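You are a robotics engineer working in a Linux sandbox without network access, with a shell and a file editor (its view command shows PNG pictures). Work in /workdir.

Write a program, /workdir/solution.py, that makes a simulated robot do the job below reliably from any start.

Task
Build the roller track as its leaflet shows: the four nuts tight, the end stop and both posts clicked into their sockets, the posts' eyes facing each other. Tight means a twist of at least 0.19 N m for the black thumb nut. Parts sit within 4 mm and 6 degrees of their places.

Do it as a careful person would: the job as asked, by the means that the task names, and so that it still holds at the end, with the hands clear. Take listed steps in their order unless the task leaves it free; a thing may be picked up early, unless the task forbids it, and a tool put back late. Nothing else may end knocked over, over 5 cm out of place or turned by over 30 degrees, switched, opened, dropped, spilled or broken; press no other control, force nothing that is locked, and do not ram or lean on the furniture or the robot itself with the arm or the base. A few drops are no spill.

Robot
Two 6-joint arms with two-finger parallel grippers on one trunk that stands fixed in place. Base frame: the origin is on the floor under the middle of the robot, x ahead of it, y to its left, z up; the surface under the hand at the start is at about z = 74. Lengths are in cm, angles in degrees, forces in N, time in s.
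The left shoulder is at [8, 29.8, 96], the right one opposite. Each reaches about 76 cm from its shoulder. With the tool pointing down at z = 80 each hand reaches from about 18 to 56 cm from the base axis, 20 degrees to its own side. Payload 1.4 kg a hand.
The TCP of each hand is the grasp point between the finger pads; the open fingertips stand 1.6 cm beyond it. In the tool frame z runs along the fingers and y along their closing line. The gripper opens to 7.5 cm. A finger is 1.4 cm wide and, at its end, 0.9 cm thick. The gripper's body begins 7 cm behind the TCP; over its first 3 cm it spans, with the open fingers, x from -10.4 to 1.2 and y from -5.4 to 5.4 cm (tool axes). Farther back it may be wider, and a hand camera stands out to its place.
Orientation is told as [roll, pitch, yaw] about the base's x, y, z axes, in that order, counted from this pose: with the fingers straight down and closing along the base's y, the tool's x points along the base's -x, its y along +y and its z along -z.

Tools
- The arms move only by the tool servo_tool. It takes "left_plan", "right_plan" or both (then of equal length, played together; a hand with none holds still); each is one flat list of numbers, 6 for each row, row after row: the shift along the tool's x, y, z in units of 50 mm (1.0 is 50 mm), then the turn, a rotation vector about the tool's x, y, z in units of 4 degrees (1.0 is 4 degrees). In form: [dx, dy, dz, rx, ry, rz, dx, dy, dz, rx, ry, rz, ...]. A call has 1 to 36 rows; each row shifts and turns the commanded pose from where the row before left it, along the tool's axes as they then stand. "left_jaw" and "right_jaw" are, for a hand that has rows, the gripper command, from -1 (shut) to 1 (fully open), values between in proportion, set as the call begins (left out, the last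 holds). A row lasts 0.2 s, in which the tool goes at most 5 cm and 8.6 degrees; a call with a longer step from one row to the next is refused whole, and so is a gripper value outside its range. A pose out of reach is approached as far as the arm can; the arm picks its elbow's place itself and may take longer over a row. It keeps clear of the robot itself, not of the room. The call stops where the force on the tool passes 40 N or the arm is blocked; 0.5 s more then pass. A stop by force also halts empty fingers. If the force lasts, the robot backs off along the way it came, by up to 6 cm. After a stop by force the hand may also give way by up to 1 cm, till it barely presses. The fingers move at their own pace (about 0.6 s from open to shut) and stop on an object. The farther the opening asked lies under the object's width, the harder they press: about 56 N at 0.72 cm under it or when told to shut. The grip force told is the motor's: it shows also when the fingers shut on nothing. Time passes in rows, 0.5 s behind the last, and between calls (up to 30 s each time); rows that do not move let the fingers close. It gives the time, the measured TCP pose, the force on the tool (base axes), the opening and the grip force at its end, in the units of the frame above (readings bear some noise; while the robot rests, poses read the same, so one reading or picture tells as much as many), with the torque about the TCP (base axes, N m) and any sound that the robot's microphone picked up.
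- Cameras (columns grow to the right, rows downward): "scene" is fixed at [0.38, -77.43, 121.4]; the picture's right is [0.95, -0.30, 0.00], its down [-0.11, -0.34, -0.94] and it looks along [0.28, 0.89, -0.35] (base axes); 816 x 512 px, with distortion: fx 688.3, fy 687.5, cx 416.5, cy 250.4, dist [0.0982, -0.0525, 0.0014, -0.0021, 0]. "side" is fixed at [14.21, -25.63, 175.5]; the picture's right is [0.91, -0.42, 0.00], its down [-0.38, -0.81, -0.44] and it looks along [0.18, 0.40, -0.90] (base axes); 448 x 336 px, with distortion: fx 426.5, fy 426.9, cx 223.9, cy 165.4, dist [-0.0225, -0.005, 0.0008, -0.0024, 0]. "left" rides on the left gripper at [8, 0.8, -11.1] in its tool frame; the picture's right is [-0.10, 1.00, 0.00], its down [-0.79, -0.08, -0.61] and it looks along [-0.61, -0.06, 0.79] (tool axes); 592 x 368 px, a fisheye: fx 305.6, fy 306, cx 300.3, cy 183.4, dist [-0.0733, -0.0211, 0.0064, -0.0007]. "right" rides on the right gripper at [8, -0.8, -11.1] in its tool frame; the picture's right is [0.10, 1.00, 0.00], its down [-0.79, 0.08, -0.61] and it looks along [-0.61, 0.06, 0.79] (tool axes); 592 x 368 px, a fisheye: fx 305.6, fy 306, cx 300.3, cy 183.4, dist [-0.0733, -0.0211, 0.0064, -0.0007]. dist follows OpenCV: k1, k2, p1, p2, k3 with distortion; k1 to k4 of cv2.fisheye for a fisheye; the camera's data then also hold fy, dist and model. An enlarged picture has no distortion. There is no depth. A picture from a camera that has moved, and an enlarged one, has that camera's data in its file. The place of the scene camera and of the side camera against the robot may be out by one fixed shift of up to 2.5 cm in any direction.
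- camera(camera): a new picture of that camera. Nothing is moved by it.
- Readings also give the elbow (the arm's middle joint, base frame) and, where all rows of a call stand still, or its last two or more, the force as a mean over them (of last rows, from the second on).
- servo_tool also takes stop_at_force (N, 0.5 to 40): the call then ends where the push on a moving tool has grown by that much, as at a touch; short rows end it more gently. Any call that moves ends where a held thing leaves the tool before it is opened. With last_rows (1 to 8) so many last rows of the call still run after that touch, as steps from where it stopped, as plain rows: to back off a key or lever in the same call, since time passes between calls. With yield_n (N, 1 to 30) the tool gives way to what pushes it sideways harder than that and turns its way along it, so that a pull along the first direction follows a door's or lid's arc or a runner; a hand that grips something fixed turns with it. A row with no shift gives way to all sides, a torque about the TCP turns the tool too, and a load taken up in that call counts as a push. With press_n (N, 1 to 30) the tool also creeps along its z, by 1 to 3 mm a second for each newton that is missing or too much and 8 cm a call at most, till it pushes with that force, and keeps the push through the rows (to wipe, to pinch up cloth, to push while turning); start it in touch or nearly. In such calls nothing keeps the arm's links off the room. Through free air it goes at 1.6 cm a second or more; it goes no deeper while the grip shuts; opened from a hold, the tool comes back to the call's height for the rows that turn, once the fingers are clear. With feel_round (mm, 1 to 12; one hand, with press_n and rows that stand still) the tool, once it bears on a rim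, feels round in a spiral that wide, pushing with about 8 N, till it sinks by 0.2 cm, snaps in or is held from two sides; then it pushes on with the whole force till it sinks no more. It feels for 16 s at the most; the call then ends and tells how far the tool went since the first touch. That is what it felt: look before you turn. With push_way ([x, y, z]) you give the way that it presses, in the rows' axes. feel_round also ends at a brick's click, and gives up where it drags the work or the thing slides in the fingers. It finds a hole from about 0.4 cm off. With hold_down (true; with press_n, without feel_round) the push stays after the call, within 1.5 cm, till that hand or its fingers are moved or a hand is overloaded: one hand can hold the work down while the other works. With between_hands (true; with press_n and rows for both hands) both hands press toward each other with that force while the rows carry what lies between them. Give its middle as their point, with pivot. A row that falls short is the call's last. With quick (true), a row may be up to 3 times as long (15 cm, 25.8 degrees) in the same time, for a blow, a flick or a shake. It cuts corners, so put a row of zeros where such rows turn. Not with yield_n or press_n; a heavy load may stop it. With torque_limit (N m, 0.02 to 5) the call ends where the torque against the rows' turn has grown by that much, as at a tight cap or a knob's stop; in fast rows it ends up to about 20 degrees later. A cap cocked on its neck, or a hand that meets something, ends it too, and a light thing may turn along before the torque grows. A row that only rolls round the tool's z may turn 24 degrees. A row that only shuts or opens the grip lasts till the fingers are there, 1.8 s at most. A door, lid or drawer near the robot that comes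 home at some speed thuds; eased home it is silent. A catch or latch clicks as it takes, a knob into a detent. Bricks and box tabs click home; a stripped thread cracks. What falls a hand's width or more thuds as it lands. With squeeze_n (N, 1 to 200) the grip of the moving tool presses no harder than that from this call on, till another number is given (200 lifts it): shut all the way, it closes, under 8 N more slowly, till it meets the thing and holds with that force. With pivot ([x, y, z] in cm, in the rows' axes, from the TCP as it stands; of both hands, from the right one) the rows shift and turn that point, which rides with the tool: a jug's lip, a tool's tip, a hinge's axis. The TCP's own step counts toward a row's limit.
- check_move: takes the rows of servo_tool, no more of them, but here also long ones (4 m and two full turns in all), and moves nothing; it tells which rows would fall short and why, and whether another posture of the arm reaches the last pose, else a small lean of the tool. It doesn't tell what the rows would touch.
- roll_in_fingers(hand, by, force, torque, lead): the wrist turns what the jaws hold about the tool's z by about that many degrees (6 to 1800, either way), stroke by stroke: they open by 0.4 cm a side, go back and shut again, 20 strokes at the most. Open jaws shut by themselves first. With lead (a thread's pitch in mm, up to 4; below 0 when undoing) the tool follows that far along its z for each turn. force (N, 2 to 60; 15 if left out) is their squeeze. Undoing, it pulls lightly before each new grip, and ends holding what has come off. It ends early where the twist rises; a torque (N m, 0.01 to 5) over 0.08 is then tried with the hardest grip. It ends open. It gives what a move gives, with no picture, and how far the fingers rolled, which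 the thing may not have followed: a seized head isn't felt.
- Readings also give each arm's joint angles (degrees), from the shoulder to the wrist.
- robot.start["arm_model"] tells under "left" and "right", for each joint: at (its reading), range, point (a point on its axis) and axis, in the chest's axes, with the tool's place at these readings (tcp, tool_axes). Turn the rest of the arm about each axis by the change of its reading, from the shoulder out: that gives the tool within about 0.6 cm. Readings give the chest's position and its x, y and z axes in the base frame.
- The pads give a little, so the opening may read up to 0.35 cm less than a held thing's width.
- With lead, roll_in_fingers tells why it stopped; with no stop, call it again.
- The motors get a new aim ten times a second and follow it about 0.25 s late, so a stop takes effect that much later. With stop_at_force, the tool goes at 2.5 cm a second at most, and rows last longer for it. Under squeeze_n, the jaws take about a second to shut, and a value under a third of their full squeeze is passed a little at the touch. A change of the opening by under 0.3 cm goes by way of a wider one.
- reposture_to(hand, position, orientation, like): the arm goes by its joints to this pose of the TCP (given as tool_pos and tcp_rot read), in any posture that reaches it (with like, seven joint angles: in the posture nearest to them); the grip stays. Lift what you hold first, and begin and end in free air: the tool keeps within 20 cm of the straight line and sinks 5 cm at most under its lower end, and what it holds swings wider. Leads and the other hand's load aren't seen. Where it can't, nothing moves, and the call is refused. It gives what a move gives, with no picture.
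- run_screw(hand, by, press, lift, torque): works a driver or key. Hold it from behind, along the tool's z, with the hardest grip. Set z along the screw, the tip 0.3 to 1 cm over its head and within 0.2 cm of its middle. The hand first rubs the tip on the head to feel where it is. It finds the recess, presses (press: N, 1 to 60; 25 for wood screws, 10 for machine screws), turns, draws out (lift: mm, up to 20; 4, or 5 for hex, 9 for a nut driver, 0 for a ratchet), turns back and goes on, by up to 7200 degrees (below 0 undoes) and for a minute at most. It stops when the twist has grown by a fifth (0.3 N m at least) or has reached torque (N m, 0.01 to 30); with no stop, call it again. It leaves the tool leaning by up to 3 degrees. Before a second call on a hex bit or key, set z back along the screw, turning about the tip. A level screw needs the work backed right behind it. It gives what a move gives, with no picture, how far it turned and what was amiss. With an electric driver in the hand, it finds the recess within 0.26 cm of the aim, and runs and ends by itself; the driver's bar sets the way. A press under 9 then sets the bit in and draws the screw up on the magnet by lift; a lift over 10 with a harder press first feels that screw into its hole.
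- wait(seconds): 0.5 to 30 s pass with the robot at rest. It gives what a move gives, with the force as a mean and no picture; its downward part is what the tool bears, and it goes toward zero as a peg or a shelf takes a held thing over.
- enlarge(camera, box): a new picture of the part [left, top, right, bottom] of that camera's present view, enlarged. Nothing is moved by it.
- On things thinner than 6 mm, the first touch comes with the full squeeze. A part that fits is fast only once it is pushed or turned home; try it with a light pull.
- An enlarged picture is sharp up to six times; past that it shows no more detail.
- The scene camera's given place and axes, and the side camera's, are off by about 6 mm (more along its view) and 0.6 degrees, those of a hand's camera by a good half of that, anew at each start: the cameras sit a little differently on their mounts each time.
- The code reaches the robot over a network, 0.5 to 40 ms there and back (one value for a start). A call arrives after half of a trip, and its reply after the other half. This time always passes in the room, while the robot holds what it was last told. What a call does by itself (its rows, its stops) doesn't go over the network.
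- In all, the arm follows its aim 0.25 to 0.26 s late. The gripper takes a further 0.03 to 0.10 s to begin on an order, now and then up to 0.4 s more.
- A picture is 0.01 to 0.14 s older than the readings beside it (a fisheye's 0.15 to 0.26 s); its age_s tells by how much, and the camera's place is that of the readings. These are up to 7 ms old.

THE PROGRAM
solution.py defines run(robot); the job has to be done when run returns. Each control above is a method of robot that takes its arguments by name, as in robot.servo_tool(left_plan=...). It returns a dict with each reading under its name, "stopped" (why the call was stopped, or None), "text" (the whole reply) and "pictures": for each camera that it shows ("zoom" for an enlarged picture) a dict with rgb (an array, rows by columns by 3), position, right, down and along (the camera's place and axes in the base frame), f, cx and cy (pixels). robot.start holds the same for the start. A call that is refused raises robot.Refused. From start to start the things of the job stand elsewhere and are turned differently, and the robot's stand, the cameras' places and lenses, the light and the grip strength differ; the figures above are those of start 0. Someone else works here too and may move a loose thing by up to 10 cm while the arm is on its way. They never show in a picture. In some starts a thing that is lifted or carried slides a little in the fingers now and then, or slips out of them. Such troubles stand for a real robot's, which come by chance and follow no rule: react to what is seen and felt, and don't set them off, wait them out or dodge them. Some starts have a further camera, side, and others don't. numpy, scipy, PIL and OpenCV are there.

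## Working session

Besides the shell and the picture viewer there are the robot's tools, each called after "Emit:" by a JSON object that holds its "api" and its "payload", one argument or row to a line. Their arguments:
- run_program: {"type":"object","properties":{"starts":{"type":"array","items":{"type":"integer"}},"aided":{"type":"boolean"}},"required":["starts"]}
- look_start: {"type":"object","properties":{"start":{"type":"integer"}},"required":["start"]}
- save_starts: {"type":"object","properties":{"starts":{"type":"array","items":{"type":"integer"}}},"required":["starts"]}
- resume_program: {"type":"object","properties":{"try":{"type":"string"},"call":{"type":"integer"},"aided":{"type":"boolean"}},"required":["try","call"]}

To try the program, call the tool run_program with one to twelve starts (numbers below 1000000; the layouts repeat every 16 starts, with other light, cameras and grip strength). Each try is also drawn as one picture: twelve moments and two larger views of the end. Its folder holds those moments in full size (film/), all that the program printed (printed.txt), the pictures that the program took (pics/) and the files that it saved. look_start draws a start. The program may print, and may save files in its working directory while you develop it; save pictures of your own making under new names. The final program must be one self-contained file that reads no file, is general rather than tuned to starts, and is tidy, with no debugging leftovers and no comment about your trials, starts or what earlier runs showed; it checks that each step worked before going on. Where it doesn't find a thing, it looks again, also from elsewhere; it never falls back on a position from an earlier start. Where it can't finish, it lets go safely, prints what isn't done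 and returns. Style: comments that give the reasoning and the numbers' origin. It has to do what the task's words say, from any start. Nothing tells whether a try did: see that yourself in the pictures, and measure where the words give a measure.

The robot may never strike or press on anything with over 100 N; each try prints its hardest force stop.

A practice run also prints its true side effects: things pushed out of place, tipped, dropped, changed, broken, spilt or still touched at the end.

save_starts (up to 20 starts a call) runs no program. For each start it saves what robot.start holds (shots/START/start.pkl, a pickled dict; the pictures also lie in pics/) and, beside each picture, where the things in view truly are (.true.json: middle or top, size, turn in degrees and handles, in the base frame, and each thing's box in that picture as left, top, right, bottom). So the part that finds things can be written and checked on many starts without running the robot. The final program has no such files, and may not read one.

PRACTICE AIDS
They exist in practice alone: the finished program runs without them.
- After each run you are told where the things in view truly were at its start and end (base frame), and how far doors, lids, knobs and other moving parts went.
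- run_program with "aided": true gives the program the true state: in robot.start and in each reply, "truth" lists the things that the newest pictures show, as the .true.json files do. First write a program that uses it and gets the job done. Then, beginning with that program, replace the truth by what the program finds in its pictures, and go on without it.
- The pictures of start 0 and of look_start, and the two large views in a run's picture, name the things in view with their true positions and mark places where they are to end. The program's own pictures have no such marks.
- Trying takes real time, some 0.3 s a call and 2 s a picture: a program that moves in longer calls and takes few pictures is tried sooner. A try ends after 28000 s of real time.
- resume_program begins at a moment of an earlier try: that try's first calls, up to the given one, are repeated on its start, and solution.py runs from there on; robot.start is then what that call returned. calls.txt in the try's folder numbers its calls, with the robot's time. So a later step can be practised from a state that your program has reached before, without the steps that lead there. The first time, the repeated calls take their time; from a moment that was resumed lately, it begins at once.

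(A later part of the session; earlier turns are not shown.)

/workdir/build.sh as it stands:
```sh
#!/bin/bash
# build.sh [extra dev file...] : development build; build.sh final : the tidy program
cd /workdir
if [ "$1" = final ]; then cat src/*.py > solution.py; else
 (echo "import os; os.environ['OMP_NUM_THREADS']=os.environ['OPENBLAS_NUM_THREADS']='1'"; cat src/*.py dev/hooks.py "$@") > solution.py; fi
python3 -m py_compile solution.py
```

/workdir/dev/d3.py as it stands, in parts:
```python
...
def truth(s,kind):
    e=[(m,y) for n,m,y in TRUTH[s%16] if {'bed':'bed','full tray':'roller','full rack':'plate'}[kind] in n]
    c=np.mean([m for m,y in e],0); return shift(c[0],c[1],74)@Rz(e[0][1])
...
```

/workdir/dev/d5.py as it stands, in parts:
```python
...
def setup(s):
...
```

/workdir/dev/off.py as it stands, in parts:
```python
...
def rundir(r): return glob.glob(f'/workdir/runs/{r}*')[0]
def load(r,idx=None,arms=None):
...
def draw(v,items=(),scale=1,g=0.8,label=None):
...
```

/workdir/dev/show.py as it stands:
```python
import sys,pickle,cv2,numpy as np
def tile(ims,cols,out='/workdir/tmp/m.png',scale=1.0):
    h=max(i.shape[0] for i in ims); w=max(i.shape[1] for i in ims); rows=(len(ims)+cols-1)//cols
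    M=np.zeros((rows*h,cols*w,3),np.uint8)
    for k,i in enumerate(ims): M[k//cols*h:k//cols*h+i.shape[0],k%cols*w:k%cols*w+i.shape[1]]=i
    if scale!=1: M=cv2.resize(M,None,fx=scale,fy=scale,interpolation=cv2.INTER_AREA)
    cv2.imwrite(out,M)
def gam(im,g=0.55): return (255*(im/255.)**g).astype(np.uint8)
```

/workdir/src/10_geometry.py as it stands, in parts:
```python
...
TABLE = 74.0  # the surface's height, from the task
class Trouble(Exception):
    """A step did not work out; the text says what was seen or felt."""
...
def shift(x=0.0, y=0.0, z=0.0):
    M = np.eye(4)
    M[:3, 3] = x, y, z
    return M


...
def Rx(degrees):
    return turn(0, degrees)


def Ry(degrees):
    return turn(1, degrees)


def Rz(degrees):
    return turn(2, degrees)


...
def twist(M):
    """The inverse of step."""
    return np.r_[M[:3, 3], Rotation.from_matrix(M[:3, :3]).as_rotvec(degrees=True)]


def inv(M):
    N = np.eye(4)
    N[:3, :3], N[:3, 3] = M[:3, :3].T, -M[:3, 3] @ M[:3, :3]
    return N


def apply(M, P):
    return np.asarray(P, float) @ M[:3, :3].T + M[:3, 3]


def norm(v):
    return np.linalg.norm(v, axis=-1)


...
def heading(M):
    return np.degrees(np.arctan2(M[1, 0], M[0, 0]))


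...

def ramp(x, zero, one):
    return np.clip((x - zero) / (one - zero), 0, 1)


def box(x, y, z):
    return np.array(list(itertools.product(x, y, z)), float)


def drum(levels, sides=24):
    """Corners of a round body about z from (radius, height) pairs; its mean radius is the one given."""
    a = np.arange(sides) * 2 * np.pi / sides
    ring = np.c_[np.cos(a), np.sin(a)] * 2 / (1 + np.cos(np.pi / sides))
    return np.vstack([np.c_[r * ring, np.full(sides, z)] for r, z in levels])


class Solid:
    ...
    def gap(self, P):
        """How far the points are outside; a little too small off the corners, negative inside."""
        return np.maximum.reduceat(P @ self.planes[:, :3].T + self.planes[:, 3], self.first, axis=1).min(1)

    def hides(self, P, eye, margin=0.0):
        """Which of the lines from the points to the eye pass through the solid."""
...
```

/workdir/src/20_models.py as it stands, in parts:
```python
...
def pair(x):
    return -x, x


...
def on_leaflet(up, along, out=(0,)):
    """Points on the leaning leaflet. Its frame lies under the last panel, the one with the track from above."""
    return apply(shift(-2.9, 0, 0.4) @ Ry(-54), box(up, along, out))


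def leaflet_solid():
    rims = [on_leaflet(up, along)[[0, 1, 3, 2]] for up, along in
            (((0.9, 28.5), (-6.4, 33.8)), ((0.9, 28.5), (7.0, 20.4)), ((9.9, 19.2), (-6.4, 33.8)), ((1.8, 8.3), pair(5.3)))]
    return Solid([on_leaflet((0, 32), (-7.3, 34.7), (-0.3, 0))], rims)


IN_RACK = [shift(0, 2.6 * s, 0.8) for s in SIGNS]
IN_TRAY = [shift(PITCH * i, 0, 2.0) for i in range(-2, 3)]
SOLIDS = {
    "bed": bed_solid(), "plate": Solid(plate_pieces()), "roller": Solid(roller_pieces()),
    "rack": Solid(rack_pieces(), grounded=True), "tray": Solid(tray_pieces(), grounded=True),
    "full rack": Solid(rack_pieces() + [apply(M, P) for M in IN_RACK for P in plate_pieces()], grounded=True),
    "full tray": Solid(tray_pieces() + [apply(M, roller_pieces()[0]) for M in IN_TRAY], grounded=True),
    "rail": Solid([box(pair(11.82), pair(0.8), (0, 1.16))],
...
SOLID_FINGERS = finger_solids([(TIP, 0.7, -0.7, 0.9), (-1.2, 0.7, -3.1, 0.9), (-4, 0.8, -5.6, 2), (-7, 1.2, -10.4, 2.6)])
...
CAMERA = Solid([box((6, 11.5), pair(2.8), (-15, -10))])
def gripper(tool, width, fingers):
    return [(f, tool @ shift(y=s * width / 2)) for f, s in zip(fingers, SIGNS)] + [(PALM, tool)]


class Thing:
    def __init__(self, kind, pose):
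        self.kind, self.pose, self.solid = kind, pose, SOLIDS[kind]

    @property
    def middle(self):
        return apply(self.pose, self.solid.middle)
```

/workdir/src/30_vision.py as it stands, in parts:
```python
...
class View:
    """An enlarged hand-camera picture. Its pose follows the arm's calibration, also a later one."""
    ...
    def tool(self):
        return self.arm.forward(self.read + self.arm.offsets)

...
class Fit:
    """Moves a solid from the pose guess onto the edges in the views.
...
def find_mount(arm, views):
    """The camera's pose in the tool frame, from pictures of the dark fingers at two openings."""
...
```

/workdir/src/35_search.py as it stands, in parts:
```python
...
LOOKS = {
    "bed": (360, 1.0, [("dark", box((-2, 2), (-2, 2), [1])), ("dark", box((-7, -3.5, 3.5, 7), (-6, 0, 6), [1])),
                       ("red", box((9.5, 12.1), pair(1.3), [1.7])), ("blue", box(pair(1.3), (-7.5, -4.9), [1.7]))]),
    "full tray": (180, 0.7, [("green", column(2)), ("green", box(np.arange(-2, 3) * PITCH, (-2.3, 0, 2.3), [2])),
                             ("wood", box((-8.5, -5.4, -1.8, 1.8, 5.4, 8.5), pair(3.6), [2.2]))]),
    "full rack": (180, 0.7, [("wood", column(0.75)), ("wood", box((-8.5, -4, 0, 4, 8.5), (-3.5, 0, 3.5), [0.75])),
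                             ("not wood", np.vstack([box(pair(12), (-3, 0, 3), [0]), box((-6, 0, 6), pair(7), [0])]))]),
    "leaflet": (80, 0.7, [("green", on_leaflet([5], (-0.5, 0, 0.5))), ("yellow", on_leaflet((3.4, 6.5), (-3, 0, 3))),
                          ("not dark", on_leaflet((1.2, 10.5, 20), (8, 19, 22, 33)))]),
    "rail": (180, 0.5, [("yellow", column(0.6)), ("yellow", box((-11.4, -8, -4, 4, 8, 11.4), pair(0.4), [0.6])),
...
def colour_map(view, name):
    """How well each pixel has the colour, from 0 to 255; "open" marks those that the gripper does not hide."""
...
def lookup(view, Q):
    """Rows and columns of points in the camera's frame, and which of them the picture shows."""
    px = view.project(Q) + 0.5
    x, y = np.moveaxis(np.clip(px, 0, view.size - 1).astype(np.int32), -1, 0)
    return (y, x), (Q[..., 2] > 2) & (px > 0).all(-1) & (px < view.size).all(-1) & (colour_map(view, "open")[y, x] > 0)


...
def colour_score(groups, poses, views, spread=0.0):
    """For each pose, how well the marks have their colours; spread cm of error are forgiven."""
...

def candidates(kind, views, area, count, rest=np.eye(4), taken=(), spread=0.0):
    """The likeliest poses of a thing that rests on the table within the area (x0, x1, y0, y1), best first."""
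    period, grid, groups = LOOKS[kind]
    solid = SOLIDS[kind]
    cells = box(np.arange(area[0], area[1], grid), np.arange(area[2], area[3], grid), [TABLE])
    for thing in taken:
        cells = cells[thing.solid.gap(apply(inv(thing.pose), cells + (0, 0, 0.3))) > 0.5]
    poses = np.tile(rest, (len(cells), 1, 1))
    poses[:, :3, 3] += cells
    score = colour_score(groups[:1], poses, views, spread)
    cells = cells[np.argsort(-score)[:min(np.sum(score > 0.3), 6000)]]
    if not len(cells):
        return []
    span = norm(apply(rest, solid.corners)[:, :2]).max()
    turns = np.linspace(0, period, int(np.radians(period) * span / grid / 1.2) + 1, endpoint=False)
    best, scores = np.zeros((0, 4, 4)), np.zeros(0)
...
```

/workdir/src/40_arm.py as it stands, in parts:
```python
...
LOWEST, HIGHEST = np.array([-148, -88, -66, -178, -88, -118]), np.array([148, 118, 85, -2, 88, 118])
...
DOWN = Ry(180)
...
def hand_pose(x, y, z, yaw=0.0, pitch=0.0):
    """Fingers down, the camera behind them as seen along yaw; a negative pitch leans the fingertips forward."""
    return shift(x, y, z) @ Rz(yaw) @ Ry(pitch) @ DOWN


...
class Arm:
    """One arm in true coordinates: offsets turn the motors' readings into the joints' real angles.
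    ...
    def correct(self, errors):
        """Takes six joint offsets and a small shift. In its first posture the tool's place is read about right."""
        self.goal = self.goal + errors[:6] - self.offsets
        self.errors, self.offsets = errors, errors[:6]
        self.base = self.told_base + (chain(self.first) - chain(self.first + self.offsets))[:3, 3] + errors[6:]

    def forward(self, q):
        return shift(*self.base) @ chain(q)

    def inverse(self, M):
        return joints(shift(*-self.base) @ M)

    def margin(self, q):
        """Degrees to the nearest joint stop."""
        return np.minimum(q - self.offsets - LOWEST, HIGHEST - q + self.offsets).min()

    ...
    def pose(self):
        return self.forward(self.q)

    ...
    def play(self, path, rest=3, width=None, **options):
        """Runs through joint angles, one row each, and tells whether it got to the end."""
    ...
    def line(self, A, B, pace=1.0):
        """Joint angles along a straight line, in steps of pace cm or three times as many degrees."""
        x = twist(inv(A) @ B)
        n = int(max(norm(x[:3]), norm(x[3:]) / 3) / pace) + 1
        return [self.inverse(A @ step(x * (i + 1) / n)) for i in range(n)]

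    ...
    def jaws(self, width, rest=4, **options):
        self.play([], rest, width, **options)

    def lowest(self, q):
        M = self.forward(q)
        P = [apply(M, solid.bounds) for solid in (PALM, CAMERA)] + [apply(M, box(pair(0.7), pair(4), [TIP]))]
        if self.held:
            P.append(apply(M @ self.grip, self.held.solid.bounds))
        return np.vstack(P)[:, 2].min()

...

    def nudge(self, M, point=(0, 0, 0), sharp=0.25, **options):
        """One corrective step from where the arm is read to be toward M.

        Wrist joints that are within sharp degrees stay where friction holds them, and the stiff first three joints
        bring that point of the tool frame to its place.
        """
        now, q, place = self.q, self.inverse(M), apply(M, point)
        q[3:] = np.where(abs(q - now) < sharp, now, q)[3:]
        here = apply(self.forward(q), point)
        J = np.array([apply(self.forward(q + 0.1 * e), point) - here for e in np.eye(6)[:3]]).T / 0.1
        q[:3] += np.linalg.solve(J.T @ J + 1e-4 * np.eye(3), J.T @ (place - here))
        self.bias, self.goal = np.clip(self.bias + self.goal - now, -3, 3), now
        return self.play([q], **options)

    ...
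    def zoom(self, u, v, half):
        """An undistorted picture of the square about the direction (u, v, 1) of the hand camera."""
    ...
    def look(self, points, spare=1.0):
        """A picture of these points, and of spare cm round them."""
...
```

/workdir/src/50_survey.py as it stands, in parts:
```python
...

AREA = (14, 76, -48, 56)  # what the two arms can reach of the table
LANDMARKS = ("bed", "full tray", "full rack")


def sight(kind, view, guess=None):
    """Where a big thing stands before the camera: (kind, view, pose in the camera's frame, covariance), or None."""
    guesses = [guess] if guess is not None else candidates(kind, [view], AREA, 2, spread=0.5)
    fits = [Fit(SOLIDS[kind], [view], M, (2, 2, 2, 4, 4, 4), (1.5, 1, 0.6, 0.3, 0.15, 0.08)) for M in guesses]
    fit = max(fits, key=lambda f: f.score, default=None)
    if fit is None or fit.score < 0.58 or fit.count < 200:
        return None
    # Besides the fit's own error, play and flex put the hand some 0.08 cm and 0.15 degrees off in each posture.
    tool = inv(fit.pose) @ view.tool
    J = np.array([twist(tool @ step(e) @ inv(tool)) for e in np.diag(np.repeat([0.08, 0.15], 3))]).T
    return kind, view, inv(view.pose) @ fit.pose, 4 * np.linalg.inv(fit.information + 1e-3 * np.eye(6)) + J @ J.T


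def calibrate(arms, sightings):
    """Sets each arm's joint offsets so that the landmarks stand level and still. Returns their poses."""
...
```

View /workdir/tmp/m.png

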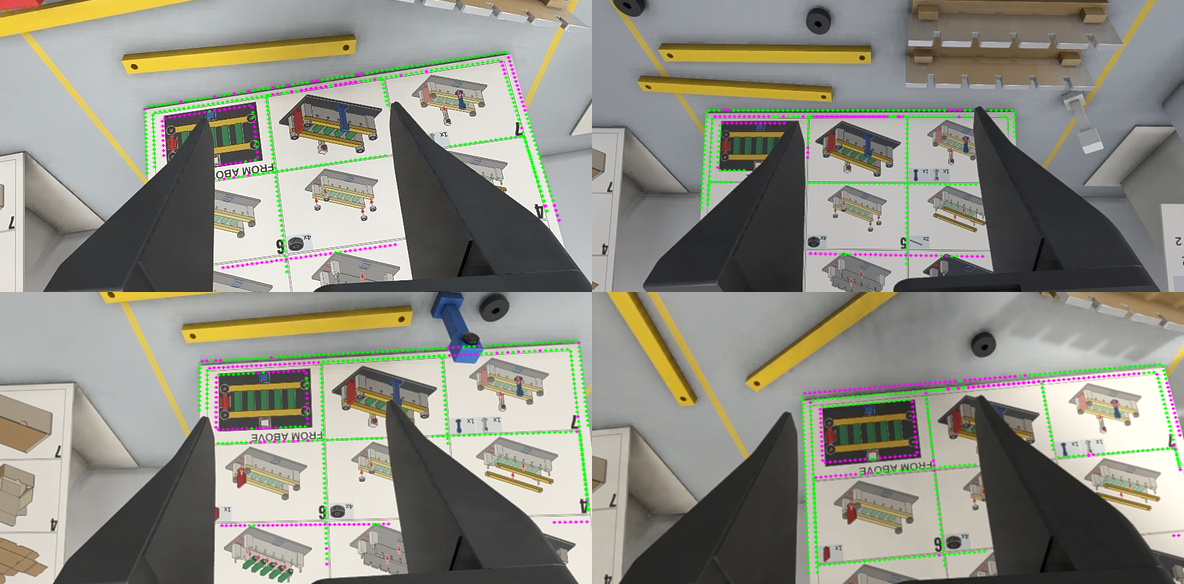

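```bash
cd /workdir/dev; cat > d11.py <<'E'
from d5 import *
import off
from scipy.optimize import minimize
data=[]
for s in (16,18,21,26,30):
    A,V,P=setup(s); views=[v for v in V.values() if v.arm.side=='left']; things=[Thing(k,M) for k,M in P.items()]
    g=candidates('leaflet',views,(45,90,-30,30),1,rest=Rz(-40),spread=.4,taken=things)[0]
    data.append((views,Fit(SOLIDS['leaflet'],views,g,(1,1,.3,.3,2,3),(1.5,1,.5,.25)).pose))
acc=[]
for views,M in data:
  for v in views:
    F=M@shift(-2.9,0,.4)@Ry(-54); u,w=np.meshgrid(np.arange(37,-9,-.05),np.arange(30,-2,-.05))
    X=apply(inv(v.pose)@F,np.stack([w,u,0*u],-1)); (y,x),ok=lookup(v,X)
    acc.append((v.rgb[y,x,::-1]*ok[...,None],ok))
im=(sum(a.astype(float) for a,b in acc)/(sum(b*1. for a,b in acc)[...,None]+1e-3)).astype(np.uint8)
for k in range(0,30,5): cv2.line(im,(0,int((30-k)/.05)),(25,int((30-k)/.05)),(0,0,255),1)
cv2.imwrite('../tmp/m.png',im)
E
python3 d11.py | grep -v calib
```

```text
(no output)
```

View /workdir/tmp/m.png

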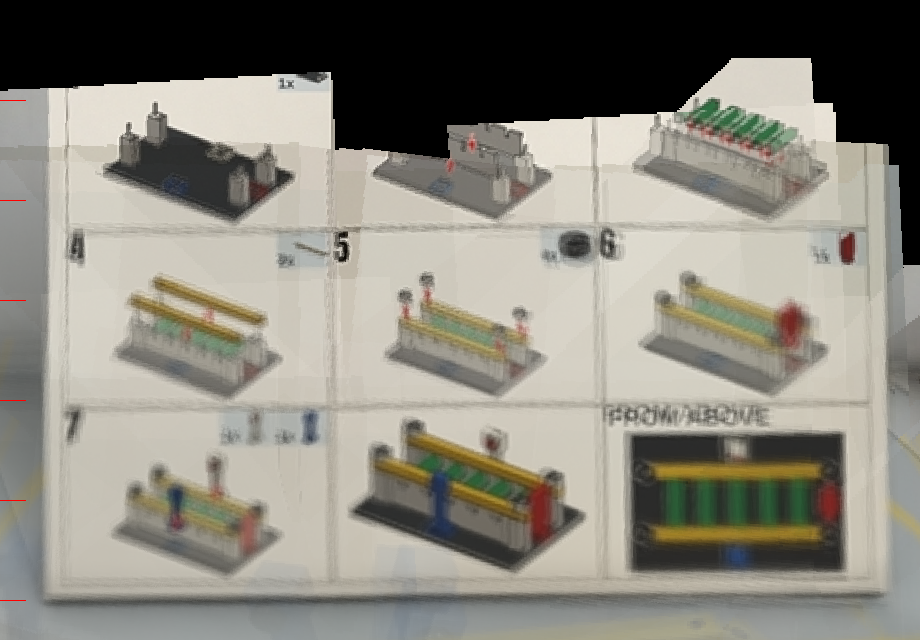

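```bash
cd /workdir; python3 - <<'E'
p='src/20_models.py'; s=open(p).read()
s=s.replace("shift(-2.9, 0, 0.4) @ Ry(-54)","shift(-2.4, 0, 0.6) @ Ry(-60)")
s=s.replace("(((0.9, 28.5), (-6.4, 33.8)), ((0.9, 28.5), (7.0, 20.4)), ((9.9, 19.2), (-6.4, 33.8)), ((1.8, 8.3), pair(5.3)))","(((0.8, 27), (-6.4, 33.8)), ((0.8, 27), (7.0, 20.4)), ((9.5, 18.3), (-6.4, 33.8)), ((1.2, 8.1), pair(5.3)))")
s=s.replace("on_leaflet((0, 32), (-7.3, 34.7), (-0.3, 0))","on_leaflet((0, 31), (-7.3, 34.7), (-0.3, 0))")
s=s[:s.index('class Thing:')]+'''class Thing:
    """A thing on the table. Once it is built in, seat is its pose in the bed's frame."""

    def __init__(self, kind, pose):
        self.kind, self.pose, self.seat = kind, pose, None

    @property
    def solid(self):
        return SOLIDS[self.kind]

    @property
    def middle(self):
        return apply(self.pose, self.solid.middle)

    @property
    def bounds(self):
        return apply(self.pose, self.solid.bounds)


'''
open(p,'w').write(s)
p='src/35_search.py'; s=open(p).read()
s=s.replace("on_leaflet([5], (-0.5, 0, 0.5))","on_leaflet([4.7], (-0.5, 0, 0.5))").replace("on_leaflet((3.4, 6.5)","on_leaflet((3.1, 6.3)").replace("on_leaflet((1.2, 10.5, 20), (8, 19, 22, 33))","on_leaflet((1.6, 10.5, 20), (8, 19, 22, 33))")
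s=s.replace('''def candidates(kind, views, area, count, rest=np.eye(4), taken=(), spread=0.0):
    """The likeliest poses of a thing that rests on the table within the area (x0, x1, y0, y1), best first."""''','''def candidates(kind, views, allowed, count, rest=np.eye(4), spread=0.0):
    """The likeliest poses of a thing that rests on the table where the function allowed says so, best first."""''')
s=s.replace('''    cells = box(np.arange(area[0], area[1], grid), np.arange(area[2], area[3], grid), [TABLE])
    for thing in taken:
        cells = cells[thing.solid.gap(apply(inv(thing.pose), cells + (0, 0, 0.3))) > 0.5]
''','''    cells = box(np.arange(14, 85, grid), np.arange(-50, 60, grid), [TABLE])  # what the arms reach, and the leaflet
    cells = cells[allowed(cells)]
''')
s=s.rstrip()+'''


def shown(view, solid, M):
    """The share of a solid that lies in the picture and clear of the gripper."""
    return lookup(view, apply(inv(view.pose) @ M, solid.points))[1].mean()


def vouch(kind, views, guess, others):
    """Fits a candidate in each view that shows it, as the views disagree by millimetres. Gives a score and a pose."""
    solid, fits, hits = SOLIDS[kind], [], []
    for view in views:
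        if shown(view, solid, guess) > 0.4:
            fits.append(Fit(solid, [view], guess, (0.4, 0.4, 0.05, 0.2, 0.2, 15), (0.6, 0.3, 0.12), others, level(guess)))
            hits.append(fits[-1].score * fits[-1].count * colour_score(LOOKS[kind][2], fits[-1].pose[None], [view])[0])
    return (sum(hits) / (sum(f.count for f in fits) + 10), fits[np.argmax(hits)].pose) if fits else (0.0, guess)


def eye_forward(post, views, others):
    """The post's pose with its eye along y: of its four quarter turns, that with most of the eye's colour in place."""
    marks = apply(shift(0, 1.18, 7.32) @ Rx(90), drum([(0.2, 0), (0.45, 0)], 8))
    marks = np.vstack([marks, apply(shift(0, 0.98, 7.32) @ Rx(90), drum([(0.7, 0)], 16))])
    colour, poses, votes = "red" if post.kind == "reflector" else "black", [post.pose @ Rz(90 * k) for k in range(4)], []
    for M in poses:
        votes.append(0.0)
        for view in views:
            if shown(view, post.solid, M) > 0.4:
                W = Fit(post.solid, [view], M, (0.3, 0.3, 0.05, 0.2, 0.2, 4), (0.4, 0.15), others).pose
                Q = apply(inv(view.pose) @ W, marks)
                at, seen = lookup(view, Q)
                seen &= ~post.solid.hides(marks, apply(inv(W), view.pose[:3, 3]))
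                votes[-1] += np.sum((colour_map(view, colour)[at] / 255 - 0.3) * seen * view.f / Q[:, 2])
    LOG("eye", post.kind, np.array(votes).round())
    return poses[np.argmax(votes)]


'''
open(p,'w').write(s)
p='src/10_geometry.py'; s=open(p).read()
s=s.replace('''def ramp(''','''def level(M):
    """The upright frame at the place of M."""
    return shift(*M[:3, 3]) @ Rz(heading(M))


def ramp(''')
open(p,'w').write(s)
p='src/40_arm.py'; s=open(p).read()
old=s[s.index('    def lowest(self, q):'):s.index('    def nudge(')]
new='''    def bodies(self, M, width):
        return gripper(M, width, SOLID_FINGERS) + [(CAMERA, M)]

    def raised(self, q, floor):
        """The posture near q in which hand and load are above floor(points); at long reach it draws in and leans."""
        for _ in range(12):
            M = self.forward(q)
            P = [apply(W, solid.corners) for solid, W in self.bodies(M, 6)]
            P = np.vstack(P + ([apply(M @ self.grip, self.held.solid.bounds)] if self.held else []))
            lack = np.max(floor(P) - P[:, 2])
            if lack < 0.05:
                break
            M = shift(z=min(lack, 3)) @ M
            inward = shift(*apply(Rz(q[0]), (-0.3, 0, 0)))
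            for _ in range(20):
                if self.inverse(M)[2] > min(q[2], LOWEST[2] + 12):
                    break
                M = inward @ M
            q = self.inverse(M)
            q[3] = min(q[3], HIGHEST[3] + self.offsets[3] - 3)
        return q

    def travel(self, M, floor, rest=4, **options):
        """Goes up, across above floor, and down to M."""
        start, end = self.goal, self.inverse(M)
        if self.margin(end) < -3:
            raise Trouble("a place is out of reach")
        a, b = self.raised(start, floor), self.raised(end, floor)
        way = [start] + self.line(self.forward(start), self.forward(a), 2)
        way += [self.raised(a + (b - a) * t, floor) for t in np.linspace(0, 1, 13)[1:]]
        way = np.array(way + self.line(self.forward(b), M, 2))
        moves = np.array([twist(inv(self.forward(p)) @ self.forward(q)) for p, q in zip(way, way[1:])])
        rows = np.r_[0, np.cumsum(np.maximum(norm(moves[:, :3]) / 3.5, norm(moves[:, 3:]) / 7.5) + 1e-6)]
        n = int(rows[-1]) + 3  # easing in and out takes a row at each end
        speed = np.minimum(np.minimum(np.arange(n) + 1, n - np.arange(n)), 3)
        at = np.cumsum(speed) / speed.sum() * rows[-1]
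        self.bias = np.zeros(6)
        if not self.play(np.array([np.interp(at, rows, joint) for joint in way.T]).T, rest, **options):
            raise Trouble("the arm was stopped on its way: %s" % (self.reply["stopped"] or "out of reach"))

'''
s=s.replace(old,new)
open(p,'w').write(s)
p='src/50_survey.py'; s=open(p).read()
s=s.replace('''AREA = (14, 76, -48, 56)  # what the two arms can reach of the table
LANDMARKS = ("bed", "full tray", "full rack")
''','''LANDMARKS = ("bed", "full tray", "full rack")
LOOSE = {"rail": 2, "stop": 1, "sender": 1, "nut": 4, "reflector": 1}
POSTS = ("reflector", "sender")
''').replace("candidates(kind, [view], AREA, 2, spread=0.5)","candidates(kind, [view], lambda P: P[:, 0] < 72, 2, spread=0.5)")
s=s.rstrip()+'''


# -------------------------------------------------------------------------------------------------------------- scene

class Scene:
    """The two arms and what is known of the table."""

    def __init__(self, robot):
        self.arms = [Arm(robot, side) for side in ("left", "right")]
        self.things, self.views, self.sightings, self.places = [], [], [], {}
        self.bed = self.leaflet = None

    def others(self, *left_out):
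        return [thing for thing in self.things if thing not in left_out]

    def floor(self, P):
        """The height to travel at: 3 cm over the posts, the tallest parts, and as far from the leaflet."""
        height = np.full(len(P), 12.4)
        if self.leaflet:
            x, y, _ = apply(inv(self.leaflet.pose), P).T
            height = np.maximum(height, np.minimum((x + 5.5) * np.sqrt(3), 30) * (abs(y - 13.7) < 25))
        return TABLE + height

    def park(self, arm):
        side = np.sign(arm.base[1])
        M = hand_pose(24, 43.5 * side, 98, 35 * side)  # drawn in and to its own side, out of the other arm's way
        if norm(arm.pose[:3, 3] - M[:3, 3]) > 4:
            arm.travel(M, self.floor)

    def go(self, arm, M, **options):
        self.park(self.arms[arm is self.arms[0]])
        arm.travel(M, self.floor, **options)

    def overlook(self, arm, place, yaw=0.0, height=22.0):
        """Takes the camera as nearly over a place as the arm allows, seen along yaw from the arm's foot."""
        swing = np.degrees(np.arctan2(*(place - arm.base)[1::-1]))
        for back in range(40):
            M = shift(place[0], place[1], TABLE + height) @ Rz(swing) @ shift(-back) @ Ry(-min(back, 16)) @ Rz(yaw)
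            M = M @ shift(3) @ DOWN
            if arm.margin(arm.inverse(M)) > 6:
                return self.go(arm, M, width=7.5)
        raise Trouble("no arm's posture looks at a place")

    def note_landmarks(self, view):
        self.views.append(view)
        for kind in LANDMARKS:
            guess = self.places.get(kind)
            if guess is None or shown(view, SOLIDS[kind], guess) > 0.4:
                seen = guess is not None and sight(kind, view, guess) or sight(kind, view)
                self.sightings += [seen] if seen else []
        if self.sightings:
            self.places = calibrate(self.arms, self.sightings)

    def check_camera(self, arm):
        """Finds how the camera sits, from the fingers; if the background hides their edges it waits for another."""
        if arm.mount is arm.told_mount:
            views = []
            for width in (1.0, 6.0):
                arm.jaws(width)
                views.append(arm.zoom(0, 0.05, 0.4))
            mount = find_mount(arm, views)
            arm.mount = arm.mount if mount is None else mount

    def survey(self):
        """Each hand looks over its half of the table, and from two sides at a landmark to tell its joints apart."""
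        for arm in self.arms:
            side = np.sign(arm.base[1])
            for x, y, pitch in ((37, 10, -5), (47, 11, -16), (50, 34, -16), (37, 34, -5)):
                self.go(arm, hand_pose(x, y * side, 98, 0, pitch), width=7.5)
                view = arm.zoom(0, -0.52, 0.85)
                self.check_camera(arm)
                self.note_landmarks(view)
            if self.places:
                near = min(self.places.values(), key=lambda M: norm(M[:3, 3] - arm.base - (25, 0, 0)))[:3, 3]
                for yaw in (-75, 75):
                    self.overlook(arm, near, yaw)
                    self.note_landmarks(arm.look(near + box(pair(12), pair(12), (0, 4)), 0))
        for arm, y in itertools.product(self.arms, (22, 0, 48)):
            if len(self.places) < len(LANDMARKS):
                self.overlook(arm, np.array([45, y * np.sign(arm.base[1]), TABLE]))
                self.note_landmarks(arm.zoom(0, -0.52, 0.85))
        if len(self.places) < len(LANDMARKS):
            raise Trouble("not found: " + ", ".join(kind for kind in LANDMARKS if kind not in self.places))
        self.bed, tray, rack = (Thing(kind.split()[-1], self.places[kind]) for kind in LANDMARKS)
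        self.things = [self.bed, tray, rack] + [Thing("plate", rack.pose @ M) for M in IN_RACK]
        self.things += [Thing("roller", tray.pose @ M) for M in IN_TRAY]
        fits = [Fit(SOLIDS["leaflet"], self.views, M, (1, 1, 0.3, 0.3, 2, 3), (1.5, 1, 0.5, 0.25), self.things)
                for M in candidates("leaflet", self.views, lambda P: P[:, 0] > 45, 3, Rz(-40), 0.4)]
        best = max(fits, key=lambda fit: fit.score, default=None)
        if best and best.score > 0.35:
            self.leaflet = Thing("leaflet", level(best.pose))
            self.things.append(self.leaflet)
        LOG("leaflet", [round(f.score, 2) for f in fits])
        for kind, count in LOOSE.items():
            self.gather(kind, count)

    def vacant(self, P, others, gap=0.5):
        """Which places on the table are before the leaflet and clear of the other things."""
        free = np.full(len(P), True)
        if self.leaflet:
            x, y, _ = apply(inv(self.leaflet.pose), P).T
            free = (x < -2) & (x > -55) & (abs(y - 13.7) < 45)  # the bench is 50 cm deep there, the kit's share 70 wide
        for thing in others:
            near = np.flatnonzero(free & (norm(P - thing.middle) < thing.solid.radius + gap + 1))
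            if len(near):
                free[near] = thing.solid.gap(apply(inv(thing.pose), P[near] + (0, 0, 0.3))) > gap
        return free

    def gather(self, kind, count):
        """Adds the things of a kind. A doubtful one is looked at from close by; if none is left, from more places."""
        more = [(x, y, yaw) for yaw in (0, 60) for x, y in itertools.product((52, 30), (-8, 18, -30, 42))]
        rejected = []
        while count:
            ranked = sorted((vouch(kind, self.views, M, self.things) for M in candidates(
                kind, self.views, lambda P: self.vacant(P, self.things + rejected), count + 5, spread=0.15)),
                key=lambda found: -found[0])
            LOG(kind, [(round(float(s), 2), M[:2, 3].round()) for s, M in ranked[:count + 2]])
            for score, M in ranked:
                if count and score > 0.2 and self.vacant(M[None, :3, 3], self.things)[0]:
                    if score < 0.42 or kind in POSTS:
                        self.views.append(self.close_view(M[:3, 3]))
                        score, M = vouch(kind, self.views[-1:], M, self.things)
                        LOG("  close", score)
                    thing = Thing(kind, M)
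                    if kind in POSTS and score >= 0.42:
                        thing.pose = eye_forward(thing, self.views, self.things)
                    (self.things if score >= 0.42 else rejected).append(thing)
                    count -= score >= 0.42
            if count and not more:
                raise Trouble("not found: " + kind)
            for _ in range(2 if count else 0):
                x, y, yaw = more.pop(0)
                self.views.append(self.close_view(np.array([x, y, TABLE]), yaw, 15))

    def close_view(self, place, yaw=0.0, spare=5.0):
        arm = min(self.arms, key=lambda a: norm(place - a.base))
        self.overlook(arm, place, yaw, 17)
        return arm.look(place + box(pair(spare), pair(spare), (0, 8)), 0)


'''
open(p,'w').write(s)
E
cat > dev/hooks.py <<'E'

# ==== development hooks (not part of the final program) ====
import pickle as _pk, os as _os, time as _time, glob as _glob, traceback as _tb
np.set_printoptions(suppress=True,precision=2,linewidth=200,legacy='1.25')
_LOG=open('log.txt','w',buffering=1) if not globals().get('OFFLINE') else None
_ARMS=[]; _NV=[0]; _SC=[]
def _clock(): return max([x.reply['clock'] for x in _ARMS] or [0])
def LOG(*a):
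    print('[%.1f v%d]'%(_clock(),_NV[0]-1),*[('%.2f'%x if isinstance(x,float) else x) for x in a],file=_LOG)
_START=int(_os.getcwd().split('start')[-1].split('_')[0]) if 'start' in _os.getcwd() else 0
if not globals().get('OFFLINE'):
    _vi=View.__init__
    def _vinit(self,arm,picture):
        _vi(self,arm,picture); self.index=_NV[0]; _NV[0]+=1
        _os.makedirs('views',exist_ok=True)
        _pk.dump(dict(side=arm.side,width=arm.width,pic={**picture,'rgb':None},told_mount=arm.told_mount,mount=arm.mount,offsets=arm.offsets,base=arm.base,told_base=arm.told_base,first=arm.first,errors=arm.errors,clock=arm.reply['clock'],
                      held=arm.held and (arm.held.kind,arm.grip),things=[(t.kind,t.pose) for t in (_SC[0].things if _SC else [])]),open('views/%d.pkl'%self.index,'wb'))
    View.__init__=_vinit
    _ai=Arm.__init__
    def _ainit(self,*a): _ai(self,*a); _ARMS.append(self)
    Arm.__init__=_ainit
    _si=Scene.__init__
    def _sinit(self,*a): _si(self,*a); _SC.append(self)
    Scene.__init__=_sinit
def CHECK(job,name):
    "pickles the job's state for resume_program"
    ts=job.things; ix=lambda t: ts.index(t) if t in ts else None
    st=dict(things=[dict(t.__dict__) for t in ts],bed=ix(job.bed),leaflet=ix(job.leaflet),
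        arms=[{**{k:v for k,v in a.__dict__.items() if k not in('robot','held','reply')},'held':ix(a.held),'reply':{k:v for k,v in a.reply.items() if k!='pictures'}} for a in job.arms],
        extra={k:v for k,v in job.__dict__.items() if k not in('things','arms','views','sightings','bed','leaflet')},clock=_clock())
    _os.makedirs('/workdir/tmp/ck',exist_ok=True); _pk.dump(st,open('/workdir/tmp/ck/%d_%.2f.pkl'%(_START,_clock()),'wb')); _pk.dump(st,open('ck_%s.pkl'%name.replace(' ','_'),'wb')); LOG('CHECK',name,'cpu %.0f'%_time.process_time())
def RESTORE(cls,robot,st=None):
    if st is None:
        fs=_glob.glob('/workdir/tmp/ck/%d_*.pkl'%_START); t=lambda f: float(f.split('_')[-1][:-4]); f=min(fs,key=lambda f:abs(t(f)-robot.start['clock']))
        st=_pk.load(open(f,'rb')); LOG('restored',f,robot.start['clock'])
    job=cls.__new__(cls); job.__dict__.update(st['extra']); job.views=[]; job.sightings=[]; job.things=[]; job.arms=[]
    for d in st['things']: t=Thing(d['kind'],d['pose']); t.__dict__.update(d); job.things.append(t)
    get=lambda i: None if i is None else job.things[i]
    job.bed,job.leaflet=get(st['bed']),get(st['leaflet'])
    for d in st['arms']: a=Arm.__new__(Arm); a.__dict__.update(d); a.robot=robot; a.held=get(d['held']); job.arms.append(a); _ARMS.append(a)
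    _SC[:]=[job]; return job
def COMPARE(job):
    T=_pk.load(open('/workdir/tmp/truth.pkl','rb'))[_START%16]; o=''
    for t in job.things:
        c=[(norm(t.middle[:2]-m[:2]),(heading(t.pose)-y+180)%360-180) for n,m,y in T if t.kind in n.replace('reflector post','reflector')]
        if c: d,a=min(c); o+=' %s %.1f'%(t.kind[:3],d)+(' (%.0f)'%a if t.kind in POSTS else '')
    LOG('vs truth',o)
E
cat > dev/e2.py <<'E'
def run(robot):
    try:
        job=Scene(robot); job.survey(); COMPARE(job); CHECK(job,'survey')
    except Exception: LOG(_tb.format_exc())
E
./build.sh dev/e2.py
cd dev; cat > d12.py <<'E'
from off import *
import off
a=[Arm(off._R,s) for s in('left','right')]
for arm in a:
    side=np.sign(arm.base[1])
    for j4 in (-3,0,7):
        arm.correct(np.array([0,0,-1,j4,0,0,0,0,0.]))
        print([round(arm.margin(arm.inverse(hand_pose(x,y*side,98,0,p))),1) for x,y,p in ((37, 10, -5), (47, 11, -16), (50, 34, -16), (37, 34, -5))],round(arm.margin(arm.inverse(hand_pose(24, 43.5 * side, 98, 35 * side)))))
E
python3 d12.py
```

```text
[np.float64(4.4), np.float64(5.2), np.float64(10.0), np.float64(10.6)] 9
[np.float64(8.5), np.float64(11.1), np.float64(15.4), np.float64(14.0)] 12
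[np.float64(16.8), np.float64(21.8), np.float64(25.4), np.float64(20.9)] 17
[np.float64(5.1), np.float64(6.6), np.float64(10.1), np.float64(10.6)] 9
[np.float64(8.7), np.float64(11.5), np.float64(15.4), np.float64(14.0)] 12
[np.float64(16.0), np.float64(20.5), np.float64(25.3), np.float64(20.9)] 17
```

Emit:
{"api": "run_program", "payload": {
  "starts": [16,27]
}}

```text
start 16: the program ran to its end; ended at 288 s after 87 calls; force stops 0; side effects: none; picture: runs/010_start16/film.png
truly, at the start (base frame, cm): track bed middle [31.3, 27.6, 77.9], turned -95.0 degrees; notched side plate middle [50.4, 30.6, 77.1], turned -111.0 degrees; guide rail middle [50.0, -5.5, 74.6], turned -90.0 degrees; notched side plate middle [55.3, 28.8, 77.1], turned -111.0 degrees; guide rail middle [57.3, 5.8, 74.6], turned -96.0 degrees; track roller middle [29.3, 6.4, 76.0], turned -90.0 degrees; track roller middle [29.3, 2.8, 76.0], turned -90.0 degrees; track roller middle [29.3, -0.8, 76.0], turned -90.0 degrees; track roller middle [29.3, -4.4, 76.0], turned -90.0 degrees; track roller middle [29.3, -8.0, 76.0], turned -90.0 degrees; black thumb nut middle [39.8, 8.9, 74.7], turned 82.0 degrees; black thumb nut middle [39.9, -10.7, 74.7], turned -100.0 degrees; black thumb nut middle [21.8, -5.5, 74.7], turned -131.0 degrees; black thumb nut middle [42.1, -16.2, 74.7], turned -91.0 degrees; light sender middle [45.4, 6.0, 78.2], turned 102.0 degrees; reflector post middle [43.0, -2.4, 78.2], turned -102.0 degrees
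truly, at the end (base frame, cm): track bed middle [31.3, 27.6, 77.9], turned -95.0 degrees; notched side plate middle [50.4, 30.6, 77.1], turned -111.0 degrees; guide rail middle [50.0, -5.5, 74.6], turned -90.0 degrees; notched side plate middle [55.3, 28.8, 77.1], turned -111.0 degrees; guide rail middle [57.3, 5.8, 74.6], turned -96.0 degrees; track roller middle [29.3, 6.4, 76.0], turned -90.0 degrees; track roller middle [29.3, 2.8, 76.0], turned -90.0 degrees; track roller middle [29.3, -0.8, 76.0], turned -90.0 degrees; track roller middle [29.3, -4.4, 76.0], turned -90.0 degrees; track roller middle [29.3, -8.0, 76.0], turned -90.0 degrees; black thumb nut middle [39.8, 8.9, 74.7], turned 82.0 degrees; black thumb nut middle [39.9, -10.7, 74.7], turned -100.0 degrees; black thumb nut middle [21.8, -5.5, 74.7], turned -131.0 degrees; black thumb nut middle [42.1, -16.2, 74.7], turned -91.0 degrees; light sender middle [45.4, 6.0, 78.2], turned 102.0 degrees; reflector post middle [43.0, -2.4, 78.2], turned -102.0 degrees

start 27: the program ran to its end; ended at 111 s after 41 calls; force stops 0; side effects: none; picture: runs/010_start27/film.png
truly, at the start (base frame, cm): track bed middle [37.7, 10.5, 77.9], turned -97.0 degrees; notched side plate middle [52.9, 11.8, 77.1], turned -89.0 degrees; guide rail middle [57.8, -12.6, 74.6], turned -84.0 degrees; notched side plate middle [58.1, 11.9, 77.1], turned -89.0 degrees; guide rail middle [63.7, -16.7, 74.6], turned -88.0 degrees; track roller middle [34.0, -9.2, 76.0], turned -94.0 degrees; track roller middle [33.7, -12.8, 76.0], turned -94.0 degrees; track roller middle [33.5, -16.4, 76.0], turned -94.0 degrees; track roller middle [33.2, -20.0, 76.0], turned -94.0 degrees; track roller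 middle [33.0, -23.6, 76.0], turned -94.0 degrees; black thumb nut middle [42.9, -8.0, 74.7], turned 29.0 degrees; black thumb nut middle [30.2, -29.2, 74.7], turned 10.0 degrees; black thumb nut middle [43.1, -24.3, 74.7], turned -7.0 degrees; black thumb nut middle [49.7, -8.3, 74.7], turned -119.0 degrees; light sender middle [39.3, -30.2, 78.2], turned -88.0 degrees; reflector post middle [63.3, 15.0, 78.2], turned -144.0 degrees
truly, at the end (base frame, cm): track bed middle [37.7, 10.5, 77.9], turned -97.0 degrees; notched side plate middle [52.9, 11.8, 77.1], turned -89.0 degrees; guide rail middle [57.8, -12.6, 74.6], turned -84.0 degrees; notched side plate middle [58.1, 11.9, 77.1], turned -89.0 degrees; guide rail middle [63.7, -16.7, 74.6], turned -88.0 degrees; track roller middle [34.0, -9.2, 76.0], turned -94.0 degrees; track roller middle [33.7, -12.8, 76.0], turned -94.0 degrees; track roller middle [33.5, -16.4, 76.0], turned -94.0 degrees; track roller middle [33.2, -20.0, 76.0], turned -94.0 degrees; track roller middle [33.0, -23.6, 76.0], turned -94.0 degrees; black thumb nut middle [42.9, -8.0, 74.7], turned 29.0 degrees; black thumb nut middle [30.2, -29.2, 74.7], turned 10.0 degrees; black thumb nut middle [43.1, -24.3, 74.7], turned -7.0 degrees; black thumb nut middle [49.7, -8.3, 74.7], turned -119.0 degrees; light sender middle [39.3, -30.2, 78.2], turned -88.0 degrees; reflector post middle [63.3, 15.0, 78.2], turned -144.0 degrees
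```

```bash
cd /workdir; for s in 16 27; do grep -v calib runs/010_start$s/log.txt | cut -c1-260 | head -30; grep calib runs/010_start$s/log.txt | tail -1; done
```

```text
[70.2 v15] leaflet [0.59, 0.46, 0.57]
[70.2 v15] rail [(0.4, array([57.,  5.])), (0.22, array([50., -6.])), (0.18, array([58.,  8.])), (0.11, array([57.,  4.]))]
[92.2 v16]   close 0.06
[101.7 v17]   close 0.08
[112.8 v19] rail [(0.03, array([ 32., -14.])), (0.02, array([ 46., -14.])), (0.02, array([ 40., -14.])), (0.02, array([ 30., -14.]))]
[134.7 v21] rail [(0.03, array([ 32., -14.])), (0.02, array([ 46., -14.])), (0.02, array([ 30., -14.])), (0.02, array([ 40., -14.]))]
[157.7 v23] rail [(0.03, array([ 32., -14.])), (0.02, array([ 47., -14.])), (0.02, array([ 54., -14.])), (0.02, array([ 40., -14.]))]
[178.5 v25] rail [(0.02, array([ 32., -14.])), (0.02, array([ 47., -14.])), (0.02, array([ 44., -14.])), (0.02, array([ 40., -14.]))]
[204.6 v27] rail [(0.02, array([ 47., -14.])), (0.02, array([ 32., -14.])), (0.02, array([ 59., -14.])), (0.02, array([ 54., -14.]))]
[231.4 v29] rail [(0.02, array([ 54., -14.])), (0.02, array([ 47., -14.])), (0.02, array([ 59., -14.])), (0.02, array([ 33., -14.]))]
[260.5 v31] rail [(0.02, array([ 54., -14.])), (0.02, array([ 47., -14.])), (0.02, array([ 61., -14.])), (0.02, array([ 59., -14.]))]
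[287.9 v33] rail [(0.02, array([ 54., -14.])), (0.02, array([ 47., -14.])), (0.02, array([ 59., -14.])), (0.02, array([ 40., -14.]))]
[287.9 v33] Traceback (most recent call last):
  File "solution.py", line 1103, in run
    job=Scene(robot); job.survey(); COMPARE(job); CHECK(job,'survey')
                      ~~~~~~~~~~^^
  File "solution.py", line 1008, in survey
    self.gather(kind, count)
    ~~~~~~~~~~~^^^^^^^^^^^^^
  File "solution.py", line 1043, in gather
    raise Trouble("not found: " + kind)
<run_path>.Trouble: not found: rail

[70.2 v15] calib [ 0.12 -0.35 -0.2   5.67  0.88 -3.73  0.08  0.17  0.06] [ 0.21 -0.57 -0.17  0.56 -1.71 -0.98 -0.08 -0.17 -0.3 ] res [1.5 0.7 1.4 2.2 2.5 2.1 1.6 1.9 0.7 2.2 2.  1.5 2.6 0.9 1.7 1.7]
[73.8 v15] leaflet [0.63, 0.6, 0.26]
[73.8 v15] rail [(0.48, array([ 64., -17.])), (0.47, array([ 58., -13.])), (0.19, array([ 63., -13.])), (0.17, array([ 64., -19.]))]
[73.8 v15] stop [(0.61, array([ 51., -16.])), (0.08, array([ 52., -15.]))]
[73.8 v15] sender [(0.45, array([ 39., -30.])), (0.17, array([ 38., -29.])), (0.15, array([ 40., -32.]))]
[93.0 v16]   close 0.46
[93.0 v16] eye sender [-447. -677. -300.  141.]
[93.0 v16] nut [(0.56, array([ 43., -24.])), (0.52, array([50., -8.])), (0.49, array([43., -8.])), (0.35, array([ 30., -29.])), (0.13, array([68.,  4.])), (0.11, array([67., -9.]))]
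[97.9 v17]   close 0.48
[97.9 v17] reflector [(0.51, array([64., 15.])), (0.32, array([65., 16.])), (0.27, array([27., -2.]))]
[110.8 v18]   close 0.47
[110.8 v18] eye reflector [1040. -596.  -88.  -38.]
[110.8 v18] vs truth  bed 0.1 rac 18.0 pla 0.2 pla 0.2 rol 0.2 rol 0.1 rol 0.2 rol 0.1 rol 0.1 rai 0.3 rai 0.3 sen 0.1 (-1) nut 0.1 nut 0.2 nut 0.2 nut 0.2 ref 0.7 (-180)
[110.8 v18] CHECK survey cpu 43
[73.8 v15] calib [-0.26 -0.57 -1.41  2.91 -1.08 -0.14 -0.07  0.25 -0.18] [ 0.18 -0.67 -0.47  2.24 -1.74 -2.34  0.07 -0.25 -0.18] res [1.4 2.6 0.9 1.6 1.5 1.8 2.8 3.5 3.5 2.5 2.4 2.  1.3 1.  1.  0.7 1.9 1.4 1.4 2.2 1.9]
```

```bash
cd /workdir/dev; cat > v.py <<'E'
from off import *
# v.py run idx... : draws views with the things as known at that time (or from a checkpoint: -c name)
a=sys.argv[1:]; ck=None; sc=None; cols=None
if '-c' in a: i=a.index('-c'); ck=pickle.load(open(rundir(a[0])+'/ck_%s.pkl'%a[i+1],'rb')); del a[i:i+2]
if '-s' in a: i=a.index('-s'); sc=float(a[i+1]); del a[i:i+2]
bare='-b' in a
if bare: a.remove('-b')
ims=[]
for v in load(a[0],list(map(int,a[1:]))):
    T=[Thing(d['kind'],d['pose']) for d in ck['things']] if ck else v.things
    if v.meta['held'] and not ck:
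        k,g=v.meta['held']; h=min([t for t in T if t.kind==k],key=lambda t:norm(t.pose[:3,3]-(v.tool@g)[:3,3])) if v.meta.get('hi') is None else T[v.meta['hi']]; h.pose=v.tool@g
    ims.append(draw(v,[] if bare else T,sc or (1 if len(a)<6 else .66)))
tile(ims,2 if len(ims)<5 else 3)
E
python3 v.py 010_start16 16 17 0 3 -b; sed -i "s/held=arm.held and (arm.held.kind,arm.grip),/held=arm.held and (arm.held.kind,arm.grip),hi=arm.held and _SC[0].things.index(arm.held),/" hooks.py
```

```text
(no output)
```

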